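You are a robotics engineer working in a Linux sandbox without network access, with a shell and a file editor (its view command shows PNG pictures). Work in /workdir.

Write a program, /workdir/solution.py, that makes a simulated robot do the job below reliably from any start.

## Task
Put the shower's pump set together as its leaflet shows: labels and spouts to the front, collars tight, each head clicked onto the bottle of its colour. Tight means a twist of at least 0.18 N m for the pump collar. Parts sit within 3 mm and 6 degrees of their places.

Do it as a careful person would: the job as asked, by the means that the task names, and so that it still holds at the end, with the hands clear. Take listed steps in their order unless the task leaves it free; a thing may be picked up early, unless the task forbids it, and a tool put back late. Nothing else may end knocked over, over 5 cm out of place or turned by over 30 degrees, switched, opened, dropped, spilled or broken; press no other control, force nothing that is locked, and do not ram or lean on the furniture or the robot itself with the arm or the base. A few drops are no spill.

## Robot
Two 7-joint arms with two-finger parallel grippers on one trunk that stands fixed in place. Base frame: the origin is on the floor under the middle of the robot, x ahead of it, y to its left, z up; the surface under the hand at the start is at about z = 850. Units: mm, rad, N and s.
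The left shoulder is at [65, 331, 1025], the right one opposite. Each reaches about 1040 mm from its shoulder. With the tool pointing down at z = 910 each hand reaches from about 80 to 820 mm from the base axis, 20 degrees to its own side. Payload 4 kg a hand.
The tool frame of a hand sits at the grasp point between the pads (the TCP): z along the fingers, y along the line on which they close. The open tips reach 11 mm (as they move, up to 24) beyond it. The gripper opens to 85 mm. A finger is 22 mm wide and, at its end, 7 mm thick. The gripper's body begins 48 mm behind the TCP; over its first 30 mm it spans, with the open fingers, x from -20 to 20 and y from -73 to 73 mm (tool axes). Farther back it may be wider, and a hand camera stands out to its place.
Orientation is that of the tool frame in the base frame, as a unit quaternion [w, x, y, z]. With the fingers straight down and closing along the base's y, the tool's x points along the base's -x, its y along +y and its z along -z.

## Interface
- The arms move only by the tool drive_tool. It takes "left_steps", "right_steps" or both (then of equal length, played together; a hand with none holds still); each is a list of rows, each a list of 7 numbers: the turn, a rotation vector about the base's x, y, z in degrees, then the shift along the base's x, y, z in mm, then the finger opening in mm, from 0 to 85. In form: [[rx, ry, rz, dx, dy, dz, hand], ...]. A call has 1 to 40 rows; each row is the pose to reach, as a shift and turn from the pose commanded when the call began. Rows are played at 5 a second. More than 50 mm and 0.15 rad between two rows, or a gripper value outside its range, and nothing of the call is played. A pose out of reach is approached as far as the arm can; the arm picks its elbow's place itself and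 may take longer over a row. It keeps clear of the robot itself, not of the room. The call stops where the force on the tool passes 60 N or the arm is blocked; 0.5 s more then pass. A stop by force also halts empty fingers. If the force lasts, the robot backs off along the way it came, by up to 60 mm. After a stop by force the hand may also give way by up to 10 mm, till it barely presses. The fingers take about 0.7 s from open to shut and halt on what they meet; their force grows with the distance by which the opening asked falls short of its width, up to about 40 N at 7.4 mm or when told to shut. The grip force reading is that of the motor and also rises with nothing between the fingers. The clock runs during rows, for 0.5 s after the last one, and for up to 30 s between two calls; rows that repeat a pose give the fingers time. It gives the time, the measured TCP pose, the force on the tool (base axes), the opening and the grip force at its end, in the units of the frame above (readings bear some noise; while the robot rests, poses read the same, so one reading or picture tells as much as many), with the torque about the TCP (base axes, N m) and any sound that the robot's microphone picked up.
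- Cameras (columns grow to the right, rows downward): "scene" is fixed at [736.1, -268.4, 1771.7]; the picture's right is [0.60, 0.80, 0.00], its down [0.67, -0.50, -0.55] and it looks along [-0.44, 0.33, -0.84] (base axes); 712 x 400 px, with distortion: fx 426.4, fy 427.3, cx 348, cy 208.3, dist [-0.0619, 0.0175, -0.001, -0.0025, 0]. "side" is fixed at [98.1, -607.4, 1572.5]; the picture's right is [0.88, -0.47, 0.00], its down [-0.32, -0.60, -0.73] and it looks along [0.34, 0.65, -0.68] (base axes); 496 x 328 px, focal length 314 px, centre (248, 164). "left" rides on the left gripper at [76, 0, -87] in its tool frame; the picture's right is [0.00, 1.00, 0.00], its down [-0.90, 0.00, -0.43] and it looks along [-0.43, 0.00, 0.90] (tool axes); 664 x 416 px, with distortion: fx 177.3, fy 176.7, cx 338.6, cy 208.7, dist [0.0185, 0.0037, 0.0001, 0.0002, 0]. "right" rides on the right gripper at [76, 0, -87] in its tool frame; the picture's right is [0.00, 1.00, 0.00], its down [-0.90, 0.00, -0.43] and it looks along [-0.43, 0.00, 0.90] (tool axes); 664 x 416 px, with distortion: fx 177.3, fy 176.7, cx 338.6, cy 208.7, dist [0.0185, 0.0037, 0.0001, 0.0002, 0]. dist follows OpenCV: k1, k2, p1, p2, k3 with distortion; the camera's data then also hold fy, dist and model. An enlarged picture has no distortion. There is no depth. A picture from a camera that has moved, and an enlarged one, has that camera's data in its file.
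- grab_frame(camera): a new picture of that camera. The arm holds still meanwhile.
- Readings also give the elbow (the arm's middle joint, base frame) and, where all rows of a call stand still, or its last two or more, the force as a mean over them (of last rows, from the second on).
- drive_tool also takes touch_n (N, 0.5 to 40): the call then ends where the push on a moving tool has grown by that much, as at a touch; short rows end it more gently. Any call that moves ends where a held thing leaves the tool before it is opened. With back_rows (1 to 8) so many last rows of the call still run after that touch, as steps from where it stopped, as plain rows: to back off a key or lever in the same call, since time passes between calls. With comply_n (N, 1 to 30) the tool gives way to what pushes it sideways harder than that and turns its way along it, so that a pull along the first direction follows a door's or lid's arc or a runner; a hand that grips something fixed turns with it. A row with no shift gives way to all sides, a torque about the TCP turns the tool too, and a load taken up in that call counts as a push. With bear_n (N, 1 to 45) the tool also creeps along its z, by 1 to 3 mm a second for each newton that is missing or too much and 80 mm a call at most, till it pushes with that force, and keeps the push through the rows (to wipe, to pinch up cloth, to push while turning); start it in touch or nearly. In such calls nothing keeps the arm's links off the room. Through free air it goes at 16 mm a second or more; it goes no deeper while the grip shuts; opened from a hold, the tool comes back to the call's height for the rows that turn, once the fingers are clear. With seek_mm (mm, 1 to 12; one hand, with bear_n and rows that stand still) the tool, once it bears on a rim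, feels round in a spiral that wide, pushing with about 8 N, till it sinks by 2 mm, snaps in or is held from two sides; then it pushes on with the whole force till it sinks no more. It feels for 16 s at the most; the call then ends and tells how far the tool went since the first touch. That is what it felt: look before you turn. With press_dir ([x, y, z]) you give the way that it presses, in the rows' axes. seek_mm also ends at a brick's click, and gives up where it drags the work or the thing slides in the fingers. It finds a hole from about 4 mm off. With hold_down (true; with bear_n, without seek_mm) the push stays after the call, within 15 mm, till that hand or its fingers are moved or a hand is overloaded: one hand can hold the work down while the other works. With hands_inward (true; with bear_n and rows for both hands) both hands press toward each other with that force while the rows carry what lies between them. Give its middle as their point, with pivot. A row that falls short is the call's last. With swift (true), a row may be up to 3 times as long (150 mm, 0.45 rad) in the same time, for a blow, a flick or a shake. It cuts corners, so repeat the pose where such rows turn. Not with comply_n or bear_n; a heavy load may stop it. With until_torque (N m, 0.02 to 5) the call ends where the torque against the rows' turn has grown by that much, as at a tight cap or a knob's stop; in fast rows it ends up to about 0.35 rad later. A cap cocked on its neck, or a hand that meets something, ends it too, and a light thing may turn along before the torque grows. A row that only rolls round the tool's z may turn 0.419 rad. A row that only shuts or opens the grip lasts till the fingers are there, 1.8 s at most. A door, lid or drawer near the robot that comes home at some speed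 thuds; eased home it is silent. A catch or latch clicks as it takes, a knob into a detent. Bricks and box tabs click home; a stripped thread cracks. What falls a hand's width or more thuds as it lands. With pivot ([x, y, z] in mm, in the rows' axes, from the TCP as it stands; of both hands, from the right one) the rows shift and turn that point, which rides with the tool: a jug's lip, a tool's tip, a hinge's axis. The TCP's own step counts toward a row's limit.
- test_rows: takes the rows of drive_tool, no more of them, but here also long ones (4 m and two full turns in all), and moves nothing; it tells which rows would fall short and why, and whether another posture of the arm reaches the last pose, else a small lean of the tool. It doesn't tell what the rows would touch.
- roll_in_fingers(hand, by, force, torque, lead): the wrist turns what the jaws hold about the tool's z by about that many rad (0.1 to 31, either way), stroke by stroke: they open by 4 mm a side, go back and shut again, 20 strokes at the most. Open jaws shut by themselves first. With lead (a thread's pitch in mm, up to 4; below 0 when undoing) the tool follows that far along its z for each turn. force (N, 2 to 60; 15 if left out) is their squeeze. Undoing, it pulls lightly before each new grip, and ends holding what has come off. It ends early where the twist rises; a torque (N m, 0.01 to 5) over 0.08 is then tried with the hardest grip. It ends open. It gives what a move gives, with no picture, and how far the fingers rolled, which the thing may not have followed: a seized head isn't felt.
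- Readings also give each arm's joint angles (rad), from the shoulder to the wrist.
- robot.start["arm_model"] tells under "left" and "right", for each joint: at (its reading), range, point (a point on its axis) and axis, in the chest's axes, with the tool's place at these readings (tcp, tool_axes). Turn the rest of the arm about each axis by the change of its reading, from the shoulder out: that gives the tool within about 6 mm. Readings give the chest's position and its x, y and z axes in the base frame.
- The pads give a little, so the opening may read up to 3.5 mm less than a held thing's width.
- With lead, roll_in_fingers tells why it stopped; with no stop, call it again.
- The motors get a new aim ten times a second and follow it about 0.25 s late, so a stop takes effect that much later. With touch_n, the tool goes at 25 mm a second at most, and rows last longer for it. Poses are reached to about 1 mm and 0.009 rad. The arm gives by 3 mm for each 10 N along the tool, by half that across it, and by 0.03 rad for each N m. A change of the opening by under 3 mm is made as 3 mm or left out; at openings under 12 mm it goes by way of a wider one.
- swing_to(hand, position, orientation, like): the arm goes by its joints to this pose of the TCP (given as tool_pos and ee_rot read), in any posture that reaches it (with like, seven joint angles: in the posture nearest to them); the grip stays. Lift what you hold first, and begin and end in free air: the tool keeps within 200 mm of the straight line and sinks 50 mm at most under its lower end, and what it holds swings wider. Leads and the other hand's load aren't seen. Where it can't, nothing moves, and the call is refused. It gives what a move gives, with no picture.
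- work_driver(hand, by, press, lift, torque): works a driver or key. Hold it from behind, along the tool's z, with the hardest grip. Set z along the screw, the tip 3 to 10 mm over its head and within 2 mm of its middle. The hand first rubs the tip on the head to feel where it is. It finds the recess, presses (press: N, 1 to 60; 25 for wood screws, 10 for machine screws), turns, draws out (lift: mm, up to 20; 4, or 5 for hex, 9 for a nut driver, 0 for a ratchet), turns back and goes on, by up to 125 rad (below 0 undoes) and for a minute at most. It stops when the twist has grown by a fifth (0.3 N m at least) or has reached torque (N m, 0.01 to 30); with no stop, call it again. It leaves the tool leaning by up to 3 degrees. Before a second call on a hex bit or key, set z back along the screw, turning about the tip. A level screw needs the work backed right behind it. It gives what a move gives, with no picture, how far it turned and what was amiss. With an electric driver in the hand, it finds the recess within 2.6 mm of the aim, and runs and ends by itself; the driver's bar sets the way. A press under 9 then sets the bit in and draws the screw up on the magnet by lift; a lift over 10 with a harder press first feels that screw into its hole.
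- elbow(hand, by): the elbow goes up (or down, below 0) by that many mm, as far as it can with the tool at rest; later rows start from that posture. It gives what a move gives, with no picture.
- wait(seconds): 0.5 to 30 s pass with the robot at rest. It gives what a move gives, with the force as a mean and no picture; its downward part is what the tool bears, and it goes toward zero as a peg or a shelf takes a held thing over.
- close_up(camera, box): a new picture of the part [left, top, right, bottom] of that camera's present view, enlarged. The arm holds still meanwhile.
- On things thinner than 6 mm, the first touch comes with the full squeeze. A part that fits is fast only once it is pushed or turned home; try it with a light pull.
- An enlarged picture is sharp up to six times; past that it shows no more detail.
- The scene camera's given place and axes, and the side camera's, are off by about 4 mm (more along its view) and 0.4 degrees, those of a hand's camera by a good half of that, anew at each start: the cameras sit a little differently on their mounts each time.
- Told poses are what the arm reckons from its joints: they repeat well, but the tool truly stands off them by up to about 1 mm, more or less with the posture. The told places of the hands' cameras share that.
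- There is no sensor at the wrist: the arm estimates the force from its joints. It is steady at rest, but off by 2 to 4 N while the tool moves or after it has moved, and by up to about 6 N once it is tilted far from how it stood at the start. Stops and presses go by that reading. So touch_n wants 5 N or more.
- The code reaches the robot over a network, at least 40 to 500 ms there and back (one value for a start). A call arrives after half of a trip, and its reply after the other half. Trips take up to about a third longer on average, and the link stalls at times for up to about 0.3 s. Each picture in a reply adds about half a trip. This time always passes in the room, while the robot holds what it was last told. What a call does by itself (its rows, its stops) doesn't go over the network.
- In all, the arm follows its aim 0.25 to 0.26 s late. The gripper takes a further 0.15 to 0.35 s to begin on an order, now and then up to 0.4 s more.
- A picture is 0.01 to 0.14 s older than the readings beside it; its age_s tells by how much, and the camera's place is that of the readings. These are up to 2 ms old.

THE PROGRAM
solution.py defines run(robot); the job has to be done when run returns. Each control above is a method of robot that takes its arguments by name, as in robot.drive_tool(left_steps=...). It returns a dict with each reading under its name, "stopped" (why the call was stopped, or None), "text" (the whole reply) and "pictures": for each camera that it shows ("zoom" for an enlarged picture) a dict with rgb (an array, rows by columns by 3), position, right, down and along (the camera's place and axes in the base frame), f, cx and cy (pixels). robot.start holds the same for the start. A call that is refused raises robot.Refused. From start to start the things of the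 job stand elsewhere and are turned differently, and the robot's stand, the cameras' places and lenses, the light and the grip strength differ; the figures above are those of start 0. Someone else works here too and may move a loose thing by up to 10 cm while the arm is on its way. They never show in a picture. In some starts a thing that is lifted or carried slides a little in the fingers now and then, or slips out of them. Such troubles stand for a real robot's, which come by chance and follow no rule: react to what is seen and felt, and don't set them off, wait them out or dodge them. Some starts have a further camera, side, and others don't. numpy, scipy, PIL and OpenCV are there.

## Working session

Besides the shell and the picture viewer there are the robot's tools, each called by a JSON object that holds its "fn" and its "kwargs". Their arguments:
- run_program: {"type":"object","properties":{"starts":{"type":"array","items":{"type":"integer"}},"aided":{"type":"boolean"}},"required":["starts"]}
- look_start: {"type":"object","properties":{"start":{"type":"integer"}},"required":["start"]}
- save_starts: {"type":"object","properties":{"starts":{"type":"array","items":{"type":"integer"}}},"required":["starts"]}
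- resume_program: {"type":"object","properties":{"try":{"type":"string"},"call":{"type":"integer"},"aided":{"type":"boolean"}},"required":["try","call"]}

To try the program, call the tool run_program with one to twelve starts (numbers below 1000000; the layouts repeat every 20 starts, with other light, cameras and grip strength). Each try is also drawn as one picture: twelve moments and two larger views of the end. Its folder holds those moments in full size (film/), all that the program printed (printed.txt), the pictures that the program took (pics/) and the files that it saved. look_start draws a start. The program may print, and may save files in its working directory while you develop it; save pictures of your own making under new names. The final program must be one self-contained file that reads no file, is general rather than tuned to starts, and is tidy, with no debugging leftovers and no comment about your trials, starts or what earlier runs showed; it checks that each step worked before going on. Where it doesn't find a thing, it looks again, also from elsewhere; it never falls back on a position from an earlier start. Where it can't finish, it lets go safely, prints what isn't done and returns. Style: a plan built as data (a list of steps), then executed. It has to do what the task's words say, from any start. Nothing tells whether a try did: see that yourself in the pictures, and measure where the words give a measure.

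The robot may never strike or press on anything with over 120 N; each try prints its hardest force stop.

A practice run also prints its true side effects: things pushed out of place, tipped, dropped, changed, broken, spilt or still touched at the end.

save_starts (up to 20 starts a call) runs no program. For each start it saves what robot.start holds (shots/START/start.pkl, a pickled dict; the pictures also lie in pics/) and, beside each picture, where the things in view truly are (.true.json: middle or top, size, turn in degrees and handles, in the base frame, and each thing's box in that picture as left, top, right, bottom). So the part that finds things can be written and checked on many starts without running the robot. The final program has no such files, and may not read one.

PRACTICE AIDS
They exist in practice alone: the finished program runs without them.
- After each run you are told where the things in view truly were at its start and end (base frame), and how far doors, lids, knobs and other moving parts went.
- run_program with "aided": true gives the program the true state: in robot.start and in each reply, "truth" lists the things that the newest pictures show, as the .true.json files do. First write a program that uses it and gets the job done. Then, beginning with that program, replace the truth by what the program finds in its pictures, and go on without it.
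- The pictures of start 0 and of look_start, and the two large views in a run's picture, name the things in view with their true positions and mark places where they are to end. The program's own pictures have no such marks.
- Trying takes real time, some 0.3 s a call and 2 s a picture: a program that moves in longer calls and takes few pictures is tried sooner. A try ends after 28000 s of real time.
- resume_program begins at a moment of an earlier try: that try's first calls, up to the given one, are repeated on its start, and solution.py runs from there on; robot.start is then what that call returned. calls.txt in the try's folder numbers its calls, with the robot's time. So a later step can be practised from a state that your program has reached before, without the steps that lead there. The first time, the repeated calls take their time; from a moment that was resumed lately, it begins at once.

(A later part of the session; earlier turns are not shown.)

```bash
cd /workdir && wc -l src/*.py && cat src/60_fitter.py
```

```text
  249 src/10_geometry.py
  124 src/20_shapes.py
  323 src/30_vision.py
  268 src/35_things.py
  206 src/40_arm.py
  160 src/50_survey.py
  308 src/55_hands.py
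  267 src/60_fitter.py
   87 src/70_plan.py
 1992 total


# ---------------------------------------------------------------------------
# Fitting the parts, and checking the work.
# ---------------------------------------------------------------------------

THREAD_LEAD = 3.0
TIGHTENING_TORQUE = 0.3
ENTRY = 1.5


class BaseMissing(Trouble):
    """What a part goes into does not show where it was."""


class Fitter:
    """Carries out the steps of the plan, and checks each of them."""

    def __init__(self, scout):
        self.scout, self.bench, self.hands = scout, scout.bench, Hands(scout)
        self.chosen, self.seated = {}, []

    def part_of(self, joint):
        if joint not in self.chosen:
            free = [part for part in self.bench.parts if part.name == joint.part and part not in self.chosen.values()]
            self.chosen[joint] = min(free, key=lambda part: part.pose is None)
        return self.chosen[joint]

    def base_of(self, joint):
        return self.chosen[joint.base] if joint.base else self.bench.caddy

    def goal(self, joint, height=0.0):
        """The part's pose at a height over its seat: upright, facing front, in line with the mouth."""
        base = self.base_of(joint)
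        x, y, _ = carry(base.pose, (*joint.seat[:2], base.height))
        return shift(x, y, self.bench.table + joint.level + height) @ turn(z=heading(self.bench.caddy.pose[:, 0]))

    def working_arm(self, point):
        return min(self.scout.arms.values(), key=lambda arm: norm(arm.aim[:3, 3] - point))

    def both_views(self, point, width):
        arm = self.working_arm(point)
        return [arm.look(point, width), self.scout.other(arm).look(point, width)]

    def measure(self, joint):
        """Fits the held part and its base to the pictures of both hands."""
        load, base, bench = self.hands.load, self.base_of(joint), self.bench
        part, pinch = load.part, UP * load.grip.height
        top, low = carry(load.pose, UP * part.height), self.goal(joint)[:3, 3]
        low[2] = base.pose[2, 3] + base.height - 10
        own, watch = self.both_views((top + low) / 2, top[2] - low[2] + 2 * part.shape.half[1] + 40)
        tool, hand = own.tool, [(own.hand, own.tool)]

        def outlines(thing, pose, others):
            return [Outline(own, thing.shape, pose, others), Outline(watch, thing.shape, pose, others + hand)]

        held, place = tool @ load.hold, base.pose
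        checkpoint(load.arm.robot, self, joint, name="me")  # DEV
        of_part = outlines(part, held, bench.bodies())
        of_base = outlines(base, place, [*bench.bodies(base), (part.shape, held)])
        swings = [tool @ nudged(load.hold, (0, 0, 0, 0, pitch, 0), pinch) for pitch in around(15, 1)]
        slid = best_trial(of_part, swings, grid(around(7, 0.7), [0], around(7, 0.7)) @ tool[:3, :3].T, 0.6)
        print("slide?", round(support(of_part, held), 2), round(support(of_part, slid), 2))  # DEV
        if support(of_part, slid) > support(of_part, held) + 0.15:
            held = slid
        place = best_trial(of_base, [place], grid(around(4, 0.5), around(4, 0.5), [0]), 0.6)

        def poses(change):
            return tool @ nudged(inv(tool) @ held, change[:6], pinch), nudged(place, change[6:12], UP * base.height)

        def seen_at(change):
            eyes = inv(own.pose), inv(watch.pose) @ shift(*change[12:])
            return [eye @ pose for pose in poses(change) for eye in eyes]

        in_hand = np.array([2, 0.5, 2, 0.5, 3, 0 if part.round else 2]) * (0.15 if part.kind == "spring" else 1)
        change = fit(of_part + of_base, seen_at, (*in_hand, 1.5, 1.5, 0.5, 0.3, 0.3, 0 if base.round else 1, 1, 1, 1))
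        shares = [support([each], each.view.pose @ seen) for each, seen in zip(of_part + of_base, seen_at(change))]
        held, place = poses(change)
        d = inv(tool) @ held  # DEV
        print("MEAS", part.name, "hold", carry(d, pinch) - carry(load.hold, pinch), turn_vector(d @ inv(load.hold)), "base", (place - base.pose)[:3, 3], "off", change[12:], np.array(shares))  # DEV
        dbg2(f"meas {part.name}", zip(of_part + of_base, seen_at(change)))  # DEV
        if not load.is_held() or max(shares[:2]) < 0.4:
            raise Trouble(f"the {part.name} does not show in the hand")
        load.hold = inv(tool) @ held
        if max(shares[2:]) < 0.5:
            raise BaseMissing(f"the {base.name} does not show where it was")
        base.pose = shift(z=(base.pose - place)[2, 3]) @ place

    def inspect(self, part, pose):
        """Finds the part near that pose in the pictures of both hands; gives how it lies off the pose."""
        views = self.both_views(carry(pose, UP * (part.height - 15)), max(100, 5 * part.shape.half[0]))
        others = [*self.bench.bodies(part), (views[0].hand, views[0].tool)]
        outlines = outlines_of(views, part.shape, pose, others)
        found = best_trial(outlines, [pose], grid(span(-2, 2, 0.5), span(-2, 2, 0.5), span(-6, 14, 0.5)), 0.6)
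        found, share = align(views, part.shape, found, 1, (1, 1, 1, 1, 1, 0 if part.round else 6), others)
        off = inv(pose) @ found
        print("INSP", part.name, fmt(off), "top", carry(off, UP * part.height)[:2], round(share, 2))  # DEV
        dbg(f"insp {part.name}", [(view, part.shape, found, others) for view in views])  # DEV
        if share < 0.45:
            raise Trouble(f"the {part.name} does not show in its place")
        part.pose = found
        return off

    def inspect_bore(self, joint):
        """Looks down the barrel: its far wall only brightens upward, unless a spring's coils stand before it."""
        mouth = self.goal(joint, joint.mouth)[:3, 3]
        arm = self.working_arm(mouth)
        off = ((arm.aim @ arm.camera.mount)[:3, 3] - mouth)[:2]
        arm.move(arm.eased(shift(*(22 * unit(off) - off)) @ arm.aim))
        view = arm.look(mouth, 60)
        sides = [shift(*mouth) @ turn(z=heading(mouth - view.eye) + angle) for angle in around(40, 5)]
        wall = np.array([carry(side, grid([6.5], [0], span(-36, -4, 0.5))) for side in sides])
        light = np.median(sample(view.rgb.mean(2), view.project(wall)), 0) + 10
        print("BORE", round((light / np.maximum.accumulate(light)).min(), 2))  # DEV
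        if (light / np.maximum.accumulate(light)).min() > 0.85:
            raise Trouble("the spring does not show in its barrel")
        self.part_of(joint).pose = self.goal(joint)

    def check(self, joint):
        """Makes sure that the part rests in its place, upright and facing front; one that stands proud is pressed."""
        part = self.part_of(joint)
        if part.kind == "spring":
            return self.inspect_bore(joint)
        for may_press in (part.kind != "collar", False):
            off = self.inspect(part, self.goal(joint, joint.rest))
            if lean_of(off) > 5 or (not part.round and abs(heading(off[:, 0])) > 3.5):
                raise Trouble(f"the {part.name} sits askew")
            if not (may_press and 1.5 < off[2, 3] < joint.mouth - ENTRY):
                break
            self.press(joint)
        if abs(off[2, 3]) > 2.5:
            raise Trouble(f"the {part.name} is not down in its place")
        part.pose = shift(z=-off[2, 3]) @ part.pose

    def lower(self, joint):
        """Brings the held part over its seat and lowers it; tells whether it went stiffly.

        A part that lands on the rim is lifted and measured anew. One that has entered is never
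        lifted, since it might take its base along, but pushed on.
        """
        load = self.hands.load
        arm, part = load.arm, load.part
        _, spin = self.hands.placing(arm, part, inv(load.hold), self.goal(joint, joint.release))

        def pose(height):
            return self.goal(joint, height) @ turn(z=spin)

        high = self.bench.top() + HEADROOM
        over = high - pose(0)[2, 3]
        load.bring(pose(over), high)
        self.measure(joint)
        if norm((pose(over) - load.pose)[:3, 3]) > 3:
            load.bring(pose(over), high)
        for _ in range(3):
            arm.approach(pose(joint.mouth + 5) @ inv(load.hold))
            self.measure(joint)
            bias = arm.home_in(pose(joint.mouth + 2) @ inv(load.hold), load.hold[:3, 3])
            end = bias @ pose(joint.release) @ inv(load.hold)
            for _ in range(2):
                short = arm.feel(end, 6)
                print("DOWN", part.name, (load.pose - self.goal(joint, joint.release))[:3, 3])  # DEV
                if short < 1.5:
                    return False
            if not load.is_held():
                raise Trouble(f"the {part.name} slipped out of the fingers")
            if part.kind == "collar":
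                if short < 4:
                    return False
            elif joint.release + short < joint.mouth - ENTRY:
                arm.feel(shift(z=-10) @ end, 20)
                print("PUSH", part.name, (load.pose - self.goal(joint, joint.release))[:3, 3])  # DEV
                arm.play([arm.pose])
                return True
        raise Trouble(f"the {part.name} did not go in")

    def fetch(self, joint):
        """Gets the part into a hand that holds it by its top.

        A bottle that lay is first stood up again, so that its label can be looked for.
        """
        part, hands, goal = self.part_of(joint), self.hands, self.goal(joint, joint.release)
        if not hands.load:
            if part.pose is None:
                self.scout.search(part)
            hands.take(part, goal)
        if not hands.load.by_top:
            hands.pass_over(goal)
            if part.kind == "bottle":
                hands.put_back()
                raise Trouble(f"the {part.name} had to be stood up")

    def fell_into_place(self, joint):
        """Whether a part that was lost over its seat has ended in it."""
        part = self.part_of(joint)
        lost = not self.hands.load and part.pose is None and part.last_seen is not None
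        if lost and norm(part.last_seen[:2] - self.goal(joint)[:2, 3]) < 25:
            with contextlib.suppress(Trouble):
                self.check(joint)
                return True
        return False

    def insert(self, joint):
        if not self.fell_into_place(joint):
            self.fetch(joint)
            for arm in self.scout.arms.values():
                arm.heard = ""
            try:
                stiff = self.lower(joint)
            except BaseMissing:
                self.hands.put_back()
                self.scout.follow_caddy(self.seated)
                raise
            self.hands.let_go()
            if stiff:
                self.press(joint)
            self.check(joint)
        self.seated.append(self.part_of(joint))

    def stand_over(self, part, height, opening):
        """Brings a hand upright over the part, with its tips at that height of it."""
        place = carry(part.pose, UP * part.height) + UP * (height - part.height + tip_of(opening))
        arm = self.working_arm(place)
        if not arm.reaches(tool_pose(place + 20 * UP, 0)):
            arm = self.scout.other(arm)
        self.scout.take_turn(arm)
        arm.travel(tool_pose(place, 0), self.bench.top() + 2 * HEADROOM, opening)
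        return arm

    def tighten(self, joint):
        """Screws the collar down until it turns no further under a twist well over the one asked for."""
        collar = self.part_of(joint)
        arm, tight = self.stand_over(collar, 0.5, 48), False
        for by in (24.0, 3.0, 3.0, 3.0):
            reply = arm.call("roll_in_fingers", hand=arm.side, by=by, lead=THREAD_LEAD, torque=TIGHTENING_TORQUE)
            tight = "torque asked" in str(reply["stopped"]) and reply["fingers rolled"] < 0.2
            if tight:
                break
        arm.aim, arm.grip = arm.pose, min(85.0, arm.opening)
        arm.climb(arm.aim[2, 3] + LIFT)
        off = self.inspect(collar, self.goal(joint))
        if not tight or off[2, 3] > 1.5:
            raise Trouble("the collar is not tight yet")

    def has_snapped(self):
        return any("snap" in arm.heard for arm in self.scout.arms.values())

    def press(self, joint):
        """Presses a part home with the shut finger tips."""
        part = self.part_of(joint)
        part.pose = self.goal(joint, joint.mouth)
        arm = self.stand_over(part, part.height, 0)
        arm.feel(shift(z=-joint.mouth - 40) @ arm.aim, 40)
        if not self.has_snapped():
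            arm.play([arm.aim] * 20, bear_n=45)
        arm.step(30 * UP, 5)
        arm.climb(self.bench.top() + 2 * HEADROOM)
        arm.set_grip(42)

    def click(self, joint):
        """Presses the head until it is heard to snap on."""
        head = self.part_of(joint)
        self.press(joint)
        off = self.inspect(head, self.goal(joint))
        if not self.has_snapped() or abs(off[2, 3]) > 2.5:
            raise Trouble(f"the {head.name} has not clicked on")
        if abs(heading(off[:, 0])) > 5.5:
            raise Trouble(f"the {head.name} has turned away from the front")
```

```bash
cd /workdir && cat src/70_plan.py
```

```text
# ---------------------------------------------------------------------------
# The plan.
# ---------------------------------------------------------------------------


@dataclass(frozen=True, eq=False)
class Joint:
    """Where a part sits on the part of another joint, or in the caddy.

    The seat is where its foot ends. The others are heights over the seat: where it first
    meets its base, where it is let go, and where it then rests until it is made fast.
    """

    part: str
    base: "Joint"
    seat: tuple
    mouth: float
    release: float
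    rest: float = 0.0

    @property
    def level(self):
        return self.seat[2] + (self.base.level if self.base else 0.0)

    def __str__(self):
        base = self.base
        while base and base.base:
            base = base.base
        return f"the {self.part} of the {base.part}" if base else f"the {self.part}"


@dataclass(frozen=True)
class Step:
    action: str
    joint: Joint

    def __str__(self):
        return f"{self.action} {self.joint}"


def make_plan():
    """The leaflet's steps, in its order."""
    bottles = [Joint(f"{colour} bottle", None, (*pocket, 18), 24, 0.5) for colour, pocket in POCKETS.items()]
    barrels = [Joint("barrel", bottle, (0, 0, 6), 46, 9.5) for bottle in bottles]
    springs = [Joint("spring", barrel, (0, 0, 72), 38, 29) for barrel in barrels]
    pistons = [Joint("piston", barrel, (0, 0, 94), 16, 0.5) for barrel in barrels]
    collars = [Joint("collar", barrel, (0, 0, 96), 42, 8.3, 8) for barrel in barrels]
    heads = [Joint(f"{colour} head", collar, (0, 0, 33), 9, 1.2, 1.2) for colour, collar in zip(POCKETS, collars)]
    brush = Joint("brush", None, (*BRUSH_SOCKET, 18), 26, 0.7)
    funnel = Joint("funnel", None, (*FUNNEL_SOCKET, 18), 22, 0.7)
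    return [
        *(Step("insert", joint) for joint in bottles + barrels + springs + pistons),
        *(Step(action, joint) for joint in collars for action in ("insert", "tighten")),
        *(Step(action, joint) for joint in heads for action in ("insert", "click")),
        *(Step("insert", joint) for joint in (brush, funnel)),
    ]


def carry_out(fitter, step):
    print("STEP", step, now())  # DEV
    try:
        getattr(fitter, step.action)(step.joint)
    except Trouble:
        fitter.hands.withdraw()
        raise


def run(robot):
    readings = dict(robot.start)
    scout = Scout({side: Arm(robot, side, readings) for side in ("left", "right")}, Bench())
    fitter, plan = Fitter(scout), make_plan()
    try:
        scout, fitter, plan = restore(robot, scout, fitter, plan) or (scout.survey(), (scout, fitter, plan))[1]  # DEV: scout.survey()
        while plan:
            checkpoint(robot, scout, fitter, plan)  # DEV
            devretry(fitter, plan, f"to {plan[0]}", [functools.partial(carry_out, fitter, plan[0])] * 7)  # DEV: retry(f"to {plan[0]}", [functools.partial(carry_out, fitter, plan[0])] * 12)
            plan.pop(0)
    except Trouble as trouble:
        print(f"{trouble}. Not done: {'; '.join(map(str, plan))}.")
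    try:
        fitter.hands.put_back()
        for arm in scout.arms.values():
            scout.stand_by(arm)
    except Trouble as trouble:
        print(f"The hands could not be taken clear: {trouble}")
```

```bash
cd /workdir && grep -n "STEP" runs/028_start39/out.txt | tail -8; awk '/STEP insert the orange head/{f=1} f' runs/028_start39/out.txt | cut -c1-230 | head -150
```

```text
326:STEP click the green head of the green bottle [real 1787 cpu 18]
336:STEP insert the blue head of the blue bottle [real 1817 cpu 18]
376:STEP insert the blue head of the blue bottle [real 1900 cpu 20]
396:STEP insert the blue head of the blue bottle [real 1951 cpu 21]
404:STEP insert the blue head of the blue bottle [real 1968 cpu 21]
412:STEP insert the blue head of the blue bottle [real 1976 cpu 22]
420:STEP insert the blue head of the blue bottle [real 1985 cpu 22]
428:STEP insert the blue head of the blue bottle [real 1993 cpu 23]
STEP insert the orange head of the orange bottle [real 1589 cpu 13]
grasp right 4.3 10 [ 0.    0.   26.66] lean [-0.  0.] yaw -60.0
   # 166 drive r  t 959.3 [397.9, 96.4, 1062.1] F [-1.1, 0.1, -0.2] Tz -0.01 op 48.0 0.0 j7 -1.358 
   # 167 drive r  t 962.7 [440.7, -329.8, 1062.1] F [0.1, 0.1, -1.6] Tz 0.03 op 31.9 0.0 j7 -1.117 
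   # 168 drive r  t 964.7 [440.7, -329.6, 922.3] F [-0.3, -1.2, -0.3] Tz 0.0 op 31.9 0.1 j7 -1.04 
   # 169 pic right [real 1595 cpu 13]
PICK orange head [ 441.17 -329.48  855.3 ] lean [-0.09 -0.03] yaw -9.2 moved [0.31 0.46 0.02] 0.89
   # 170 drive r {'touch_n': 8} t 967.5 [441.3, -329.9, 882.2] F [-0.7, -1.1, 0.9] Tz 0.13 op 31.9 0.1 j7 -0.995 
   # 171 drive r  t 969.6 [441.3, -329.9, 882.3] F [-0.5, -0.8, 0.8] Tz 0.13 op 21.6 26.4 j7 -0.995 
   # 172 drive r  t 971.4 [441.2, -329.8, 927.2] F [-0.2, -1.2, -1.6] Tz -0.1 op 21.6 25.6 j7 -1.04 
   # 173 drive r  t 973.4 [441.3, -329.4, 1064.5] F [-0.9, -0.8, -0.5] Tz -0.01 op 21.6 26.2 j7 -1.122 
   # 174 drive r  t 976.8 [246.8, 73.2, 1064.1] F [0.9, -2.7, -1.1] Tz 0.0 op 21.6 25.9 j7 -2.039 
   # 175 pic right [real 1613 cpu 13]
   # 176 pic left [real 1614 cpu 13]
slide? 0.7 0.72
MEAS orange head hold [ 0.17 -0.01 -0.27] [-0.   -0.39 -0.59] base [ 0.63 -0.09 -0.39] off [-1.04 -0.4   0.11] [0.87 0.82 0.91 0.84]
   # 177 drive r {'touch_n': 8} t 979.4 [247.5, 73.2, 1043.8] F [-0.9, -1.0, 0.5] Tz 0.04 op 21.6 26.0 j7 -2.056 
   # 178 pic right [real 1618 cpu 13]
   # 179 pic left [real 1619 cpu 13]
slide? 0.72 0.72
MEAS orange head hold [ 0.07  0.04 -0.14] [-0.09 -0.02 -0.21] base [ 0.09 -0.1  -0.21] off [-1.1  -0.18  0.03] [0.88 0.75 0.9  0.82]
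   # 180 drive r  t 980.8 [247.8, 73.0, 1041.9] F [-0.9, -1.1, 0.3] Tz 0.17 op 21.6 25.6 j7 -2.056 
   # 181 drive r  t 981.6 [247.6, 73.1, 1041.0] F [-0.6, -0.9, 0.6] Tz 0.01 op 21.6 25.8 j7 -2.056 
homed 1 [-0.23 -0.1   0.  ] [0.02 0.1  0.  ]
   # 182 drive r {'touch_n': 6} t 983.8 [247.8, 73.6, 1033.4] F [-1.0, -1.4, 4.2] Tz 0.11 op 21.6 25.7 j7 -2.065 
DOWN orange head [0.07 0.48 2.27]
   # 183 drive r {'touch_n': 6} t 984.8 [247.8, 73.6, 1033.4] F [-1.2, -1.6, 3.9] Tz 0.11 op 21.6 26.0 j7 -2.065 
DOWN orange head [0.07 0.48 2.27]
   # 184 drive r  t 986.5 [248.0, 73.8, 1031.4] F [-1.5, -1.1, 0.3] Tz 0.16 op 32.3 0.1 j7 -2.066 
   # 185 drive r  t 988.5 [247.9, 73.4, 1076.5] F [-0.9, -1.0, -1.9] Tz 0.0 op 32.3 0.0 j7 -2.063 
   # 186 pic right [real 1640 cpu 14]
   # 187 pic left [real 1641 cpu 14]
INSP orange head [0.37 0.49 2.37] lean [-0.08 -0.51] yaw -0.7 top [0.21 0.51] 0.69
   # 188 drive r  t 991.5 [248.1, 73.8, 1080.2] F [-1.0, 0.7, -1.2] Tz 0.01 op 0.0 36.0 j7 -1.187 
   # 189 drive r  t 992.6 [247.9, 73.7, 1053.8] F [-0.7, -0.7, 0.2] Tz 0.1 op 0.0 35.0 j7 -1.192 
   # 190 drive r {'touch_n': 40} t 998.0 [247.7, 73.9, 1044.8] F [-1.1, -1.1, 1.0] Tz 0.07 op 0.0 35.2 j7 -1.199 heard: snap | stopped in row 23 (right hand): touch
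   # 191 drive r  t 1000.1 [248.0, 73.0, 1074.3] F [-1.9, -0.3, -2.4] Tz -0.09 op 0.0 34.8 j7 -1.189 
   # 192 drive r  t 1001.1 [248.2, 72.9, 1079.7] F [-1.5, -0.6, -2.1] Tz -0.03 op 0.0 35.3 j7 -1.189 
   # 193 drive r  t 1003.0 [248.2, 72.9, 1079.5] F [-1.5, -0.8, -1.9] Tz 0.0 op 41.6 0.1 j7 -1.189 
   # 194 pic right [real 1674 cpu 14]
   # 195 pic left [real 1675 cpu 14]
INSP orange head [ 0.41  0.48 -0.9 ] lean [ 0.15 -0.2 ] yaw -1.0 top [0.35 0.43] 0.68
STEP click the orange head of the orange bottle [real 1675 cpu 15]
   # 196 drive r  t 1005.2 [247.1, 73.1, 1079.9] F [-1.0, -1.0, -1.6] Tz 0.06 op 0.0 35.5 j7 -1.183 
   # 197 drive r  t 1006.4 [248.5, 73.9, 1053.7] F [-1.3, 0.1, -0.7] Tz 0.1 op 0.0 35.1 j7 -1.185 
   # 198 drive r {'touch_n': 40} t 1011.7 [248.2, 73.9, 1044.9] F [-0.9, -0.5, -0.3] Tz 0.0 op 0.0 35.4 j7 -1.192 stopped in row 24 (right hand): touch
   # 199 drive r  t 1013.9 [248.1, 73.4, 1074.5] F [-0.5, -0.2, -3.0] Tz -0.05 op 0.0 35.5 j7 -1.182 
   # 200 drive r  t 1014.8 [248.5, 73.6, 1079.6] F [-1.0, 0.1, -2.1] Tz 0.0 op 0.0 35.3 j7 -1.182 
   # 201 drive r  t 1016.6 [248.5, 73.5, 1079.5] F [-0.8, 0.1, -2.3] Tz 0.0 op 42.5 0.1 j7 -1.182 
   # 202 pic right [real 1705 cpu 15]
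   # 203 pic left [real 1705 cpu 15]
INSP orange head [0.81 0.81 0.41] lean [ 0.21 -0.22] yaw -1.4 top [0.74 0.74] 0.7
STEP insert the green head of the green bottle [real 1706 cpu 15]
grasp right 4.4 10 [-0.    0.   26.66] lean [-0. -0.] yaw 60.0
   # 204 drive r  t 1020.6 [445.8, -288.7, 1070.9] F [0.6, 0.2, -0.7] Tz -0.03 op 31.7 0.1 j7 -0.756 
   # 205 drive r  t 1022.5 [445.6, -288.3, 921.3] F [-1.4, -0.8, -0.7] Tz 0.04 op 31.7 0.1 j7 -0.716 
   # 206 pic right [real 1712 cpu 15]
PICK green head [ 446.04 -287.64  855.27] lean [0.02 0.08] yaw -100.2 moved [ 0.11  0.21 -0.  ] 0.94
   # 207 drive r {'touch_n': 8} t 1025.2 [445.6, -287.7, 881.6] F [0.3, -0.1, 1.1] Tz 0.07 op 31.7 0.0 j7 -0.696 
   # 208 drive r  t 1027.5 [445.6, -287.7, 881.8] F [0.4, -0.3, 0.8] Tz 0.09 op 21.6 25.6 j7 -0.696 
   # 209 drive r  t 1029.2 [446.2, -288.0, 927.6] F [-0.5, -0.7, -1.2] Tz -0.07 op 21.6 26.1 j7 -0.719 
   # 210 drive r  t 1031.2 [446.4, -288.0, 1073.5] F [-1.3, -0.1, -1.6] Tz 0.05 op 21.6 25.8 j7 -0.761 
   # 211 drive r  t 1034.8 [323.1, 85.1, 1072.7] F [0.0, -1.6, 0.9] Tz -0.05 op 21.6 26.3 j7 0.089 
   # 212 pic right [real 1730 cpu 16]
   # 213 pic left [real 1730 cpu 16]
slide? 0.55 0.68
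MEAS green head hold [-0.29 -0.04 -0.12] [ 0.07  0.12 -0.02] base [-0.23 -0.08 -0.42] off [-1.36 -0.95  0.2 ] [0.9  0.72 0.9  0.87]
   # 214 drive r {'touch_n': 8} t 1037.4 [323.0, 85.1, 1043.6] F [1.2, -0.3, -0.9] Tz 0.22 op 21.6 26.3 j7 0.08 
   # 215 pic right [real 1735 cpu 16]
   # 216 pic left [real 1736 cpu 16]
slide? 0.61 0.67
MEAS green head hold [ 0.06  0.02 -0.09] [-0.02 -0.08  0.18] base [ 0.02  0.07 -0.48] off [-1.36 -0.92  0.36] [0.91 0.64 0.92 0.87]
   # 217 drive r  t 1038.9 [323.0, 85.3, 1041.6] F [1.2, -0.8, -0.9] Tz 0.08 op 21.6 26.1 j7 0.087 
   # 218 drive r  t 1039.7 [323.1, 85.5, 1040.4] F [0.7, -0.6, -0.9] Tz 0.06 op 21.6 25.7 j7 0.087 
   # 219 drive r  t 1040.4 [323.1, 85.1, 1041.8] F [0.5, -0.5, -1.6] Tz 0.09 op 21.6 25.9 j7 0.087 
homed 2 [0.19 0.03 0.  ] [-0.11 -0.28  0.  ]
   # 220 drive r {'touch_n': 6} t 1042.8 [322.9, 85.0, 1032.2] F [1.0, -1.1, 2.3] Tz 0.09 op 21.6 25.7 j7 0.086 
DOWN green head [ 0.06 -0.09  1.35]
   # 221 drive r  t 1044.6 [322.8, 85.0, 1030.8] F [0.9, -1.1, -1.9] Tz 0.0 op 32.3 0.0 j7 0.084 
   # 222 drive r  t 1046.7 [322.5, 84.5, 1075.6] F [-0.3, 0.0, -2.0] Tz 0.03 op 32.3 0.1 j7 0.094 
   # 223 pic right [real 1753 cpu 17]
   # 224 pic left [real 1754 cpu 17]
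INSP green head [0.34 0.33 2.37] lean [ 0.42 -0.24] yaw 0.0 top [0.26 0.19] 0.72
   # 225 drive r  t 1049.9 [323.3, 85.4, 1080.6] F [-1.6, -0.2, -0.7] Tz 0.0 op 0.0 35.9 j7 -1.018 
   # 226 drive r  t 1051.1 [323.3, 85.3, 1053.9] F [0.3, -0.6, -0.7] Tz -0.09 op 0.0 36.0 j7 -1.018 
   # 227 drive r {'touch_n': 40} t 1056.6 [322.7, 85.8, 1044.7] F [-1.1, -1.8, 0.5] Tz -0.03 op 0.0 34.9 j7 -1.025 heard: snap | stopped in row 25 (right hand): touch
   # 228 drive r  t 1058.8 [323.3, 85.6, 1074.5] F [0.1, -1.2, -2.0] Tz -0.07 op 0.0 35.6 j7 -1.018 
   # 229 drive r  t 1059.8 [323.2, 85.2, 1079.6] F [0.2, -0.3, -2.0] Tz 0.03 op 0.0 35.4 j7 -1.018 
   # 230 drive r  t 1061.6 [323.2, 85.2, 1079.6] F [0.3, -0.3, -1.6] Tz 0.03 op 42.5 0.1 j7 -1.018 
   # 231 pic right [real 1786 cpu 17]
   # 232 pic left [real 1787 cpu 17]
INSP green head [ 0.35  0.29 -0.47] lean [ 0.02 -0.17] yaw -0.0 top [0.29 0.28] 0.68
STEP click the green head of the green bottle [real 1787 cpu 18]
   # 233 drive r  t 1063.8 [322.8, 85.5, 1080.0] F [0.7, -0.5, -1.8] Tz -0.02 op 0.0 35.2 j7 -1.023 
   # 234 drive r  t 1064.9 [322.7, 85.1, 1053.2] F [0.6, -1.6, 1.1] Tz 0.19 op 0.0 34.3 j7 -1.025 
   # 235 drive r {'touch_n': 40} t 1070.5 [322.9, 85.3, 1044.7] F [0.1, -2.3, 2.4] Tz 0.02 op 0.0 34.3 j7 -1.028 stopped in row 25 (right hand): touch
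   # 236 drive r  t 1072.6 [322.9, 84.7, 1074.4] F [-1.5, -2.4, -1.7] Tz 0.01 op 0.0 34.7 j7 -1.023 
   # 237 drive r  t 1073.6 [322.9, 84.7, 1079.9] F [-1.5, -1.6, -1.6] Tz 0.0 op 0.0 34.0 j7 -1.023 
   # 238 drive r  t 1075.5 [322.9, 84.8, 1079.8] F [-1.3, -1.5, -1.8] Tz 0.0 op 42.0 0.0 j7 -1.023 
   # 239 pic right [real 1816 cpu 18]
   # 240 pic left [real 1817 cpu 18]
INSP green head [0.65 0.64 0.84] lean [ 0.   -0.19] yaw -0.6 top [0.59 0.63] 0.65
STEP insert the blue head of the blue bottle [real 1817 cpu 18]
grasp right 5.4 10 [-0.    0.   26.66] lean [-0. -0.] yaw 60.0
   # 241 drive r  t 1079.3 [426.7, -240.8, 1072.0] F [0.2, -0.1, -0.9] Tz 0.05 op 31.9 0.1 j7 -1.665 
   # 242 drive r  t 1081.5 [427.2, -240.1, 921.1] F [-0.3, -0.5, 1.7] Tz 0.06 op 31.9 0.1 j7 -1.59 
   # 243 pic right [real 1823 cpu 18]
PICK blue head [ 426.9  -239.65  855.29] lean [0.08 0.05] yaw -146.3 moved [-0.14  0.16  0.01] 0.96
   # 244 drive r {'touch_n': 8} t 1084.1 [427.2, -239.4, 881.9] F [0.5, -0.2, 1.4] Tz -0.01 op 31.9 0.0 j7 -1.562 
   # 245 drive r  t 1086.4 [427.2, -239.4, 881.9] F [0.2, -0.1, 1.3] Tz 0.0 op 21.6 26.3 j7 -1.562 
   # 246 drive r  t 1088.2 [427.1, -239.4, 927.3] F [0.1, -0.4, -2.8] Tz -0.04 op 21.6 26.1 j7 -1.602 
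   # 247 drive r  t 1090.2 [426.8, -239.2, 1073.7] F [-0.8, -1.2, -1.8] Tz 0.03 op 21.6 26.2 j7 -1.674 
   # 248 drive r  t 1095.0 [398.1, 96.9, 1073.3] F [-0.1, -1.7, -0.2] Tz 0.07 op 21.6 26.1 j7 0.218 
   # 249 pic right [real 1843 cpu 18]
   # 250 pic left [real 1843 cpu 18]
slide? 0.55 0.62
MEAS blue head hold [-0.27 -0.08  0.05] [ 0.15  0.16 -0.37] base [-0.12  0.3  -0.39] off [-1.25 -1.18  0.75] [0.87 0.72 0.87 0.85]
   # 251 drive r {'touch_n': 8} t 1097.6 [398.2, 96.5, 1043.4] F [-1.0, -0.4, 0.8] Tz -0.02 op 21.6 25.8 j7 0.211 
   # 252 pic right [real 1848 cpu 19]
   # 253 pic left [real 1849 cpu 19]
slide? 0.62 0.63
MEAS blue head hold [ 0.16  0.01 -0.3 ] [ 0.07 -0.11 -0.1 ] base [ 0.11 -0.37 -0.49] off [-1.28 -1.08  0.75] [0.9  0.68 0.9  0.83]
   # 254 drive r  t 1099.1 [398.2, 96.8, 1042.3] F [-1.0, 0.0, 0.8] Tz 0.05 op 21.6 25.9 j7 0.211 
   # 255 drive r  t 1099.8 [398.3, 96.7, 1040.6] F [-0.8, 0.0, 0.6] Tz 0.05 op 21.6 26.4 j7 0.211 
homed 1 [-0.03  0.24 -0.  ] [ 0.06 -0.17  0.  ]
   # 256 drive r {'touch_n': 6} t 1102.0 [398.9, 96.5, 1032.3] F [-0.9, -0.2, 2.8] Tz 0.11 op 21.6 26.4 j7 0.209 
DOWN blue head [0.69 0.05 1.4 ]
   # 257 drive r  t 1103.6 [398.3, 96.2, 1031.0] F [-1.1, -0.3, -0.4] Tz 0.07 op 32.3 0.1 j7 0.209 
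   # 258 drive r  t 1105.6 [398.5, 95.8, 1075.9] F [0.5, -0.2, -2.1] Tz -0.09 op 32.3 0.0 j7 0.218 
   # 259 pic right [real 1864 cpu 19]
   # 260 pic left [real 1864 cpu 19]
INSP blue head [0.58 0.31 2.95] lean [ 0.3  -0.53] yaw -0.2 top [0.41 0.21] 0.68
   # 261 drive r  t 1108.9 [398.5, 97.3, 1080.7] F [0.4, -1.7, 1.3] Tz -0.01 op 0.0 35.6 j7 -0.887 
   # 262 drive r  t 1110.0 [398.9, 96.3, 1053.6] F [-0.9, -0.8, 0.7] Tz 0.0 op 0.0 35.3 j7 -0.885 
   # 263 drive r {'touch_n': 40} t 1115.8 [398.3, 97.2, 1044.6] F [-1.3, -1.7, 2.6] Tz 0.08 op 0.0 35.6 j7 -0.892 heard: snap | stopped in row 26 (right hand): touch
   # 264 drive r  t 1118.0 [398.5, 96.6, 1074.2] F [-0.9, 0.0, -2.6] Tz -0.1 op 0.0 35.3 j7 -0.888 
   # 265 drive r  t 1119.0 [398.5, 96.4, 1079.5] F [-1.3, -0.5, -2.3] Tz -0.03 op 0.0 35.2 j7 -0.888 
   # 266 drive r  t 1120.8 [398.5, 96.4, 1079.5] F [-1.2, -0.5, -2.3] Tz -0.02 op 42.5 0.1 j7 -0.888 
   # 267 pic right [real 1899 cpu 20]
   # 268 pic left [real 1900 cpu 20]
INSP blue head [-1.21  1.03  0.14] lean [ 0.08 -0.4 ] yaw 4.2 top [-1.34  1.01] 0.63
to insert the blue head of the blue bottle: the blue head sits askew
STEP insert the blue head of the blue bottle [real 1900 cpu 20]
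grasp left 1.0 10 [ 0.    0.   26.66] lean [-0.  0.] yaw -60.0
   # 269 drive r  t 1124.4 [276.8, -258.7, 1079.7] F [-1.7, 0.7, -1.3] Tz -0.2 op 42.5 0.0 j7 0.572 
   # 270 drive l  t 1127.6 [396.3, 96.4, 1073.1] F [0.0, 0.0, -0.4] Tz 0.04 op 31.2 0.1 j7 0.215 
   # 271 drive l  t 1128.5 [396.6, 96.8, 1071.8] F [-0.2, 0.1, -0.7] Tz 0.12 op 31.2 0.0 j7 0.216 
   # 272 pic left [real 1907 cpu 20]
PICK blue head [ 399.01   96.81 1004.66] lean [ 0.07 -0.39] yaw 8.2 moved [ 2.1  -0.69 -0.02] 0.92
   # 273 drive l {'touch_n': 8} t 1131.3 [398.2, 97.0, 1031.4] F [0.5, -0.2, -0.5] Tz 0.09 op 31.2 0.2 j7 0.291 
```

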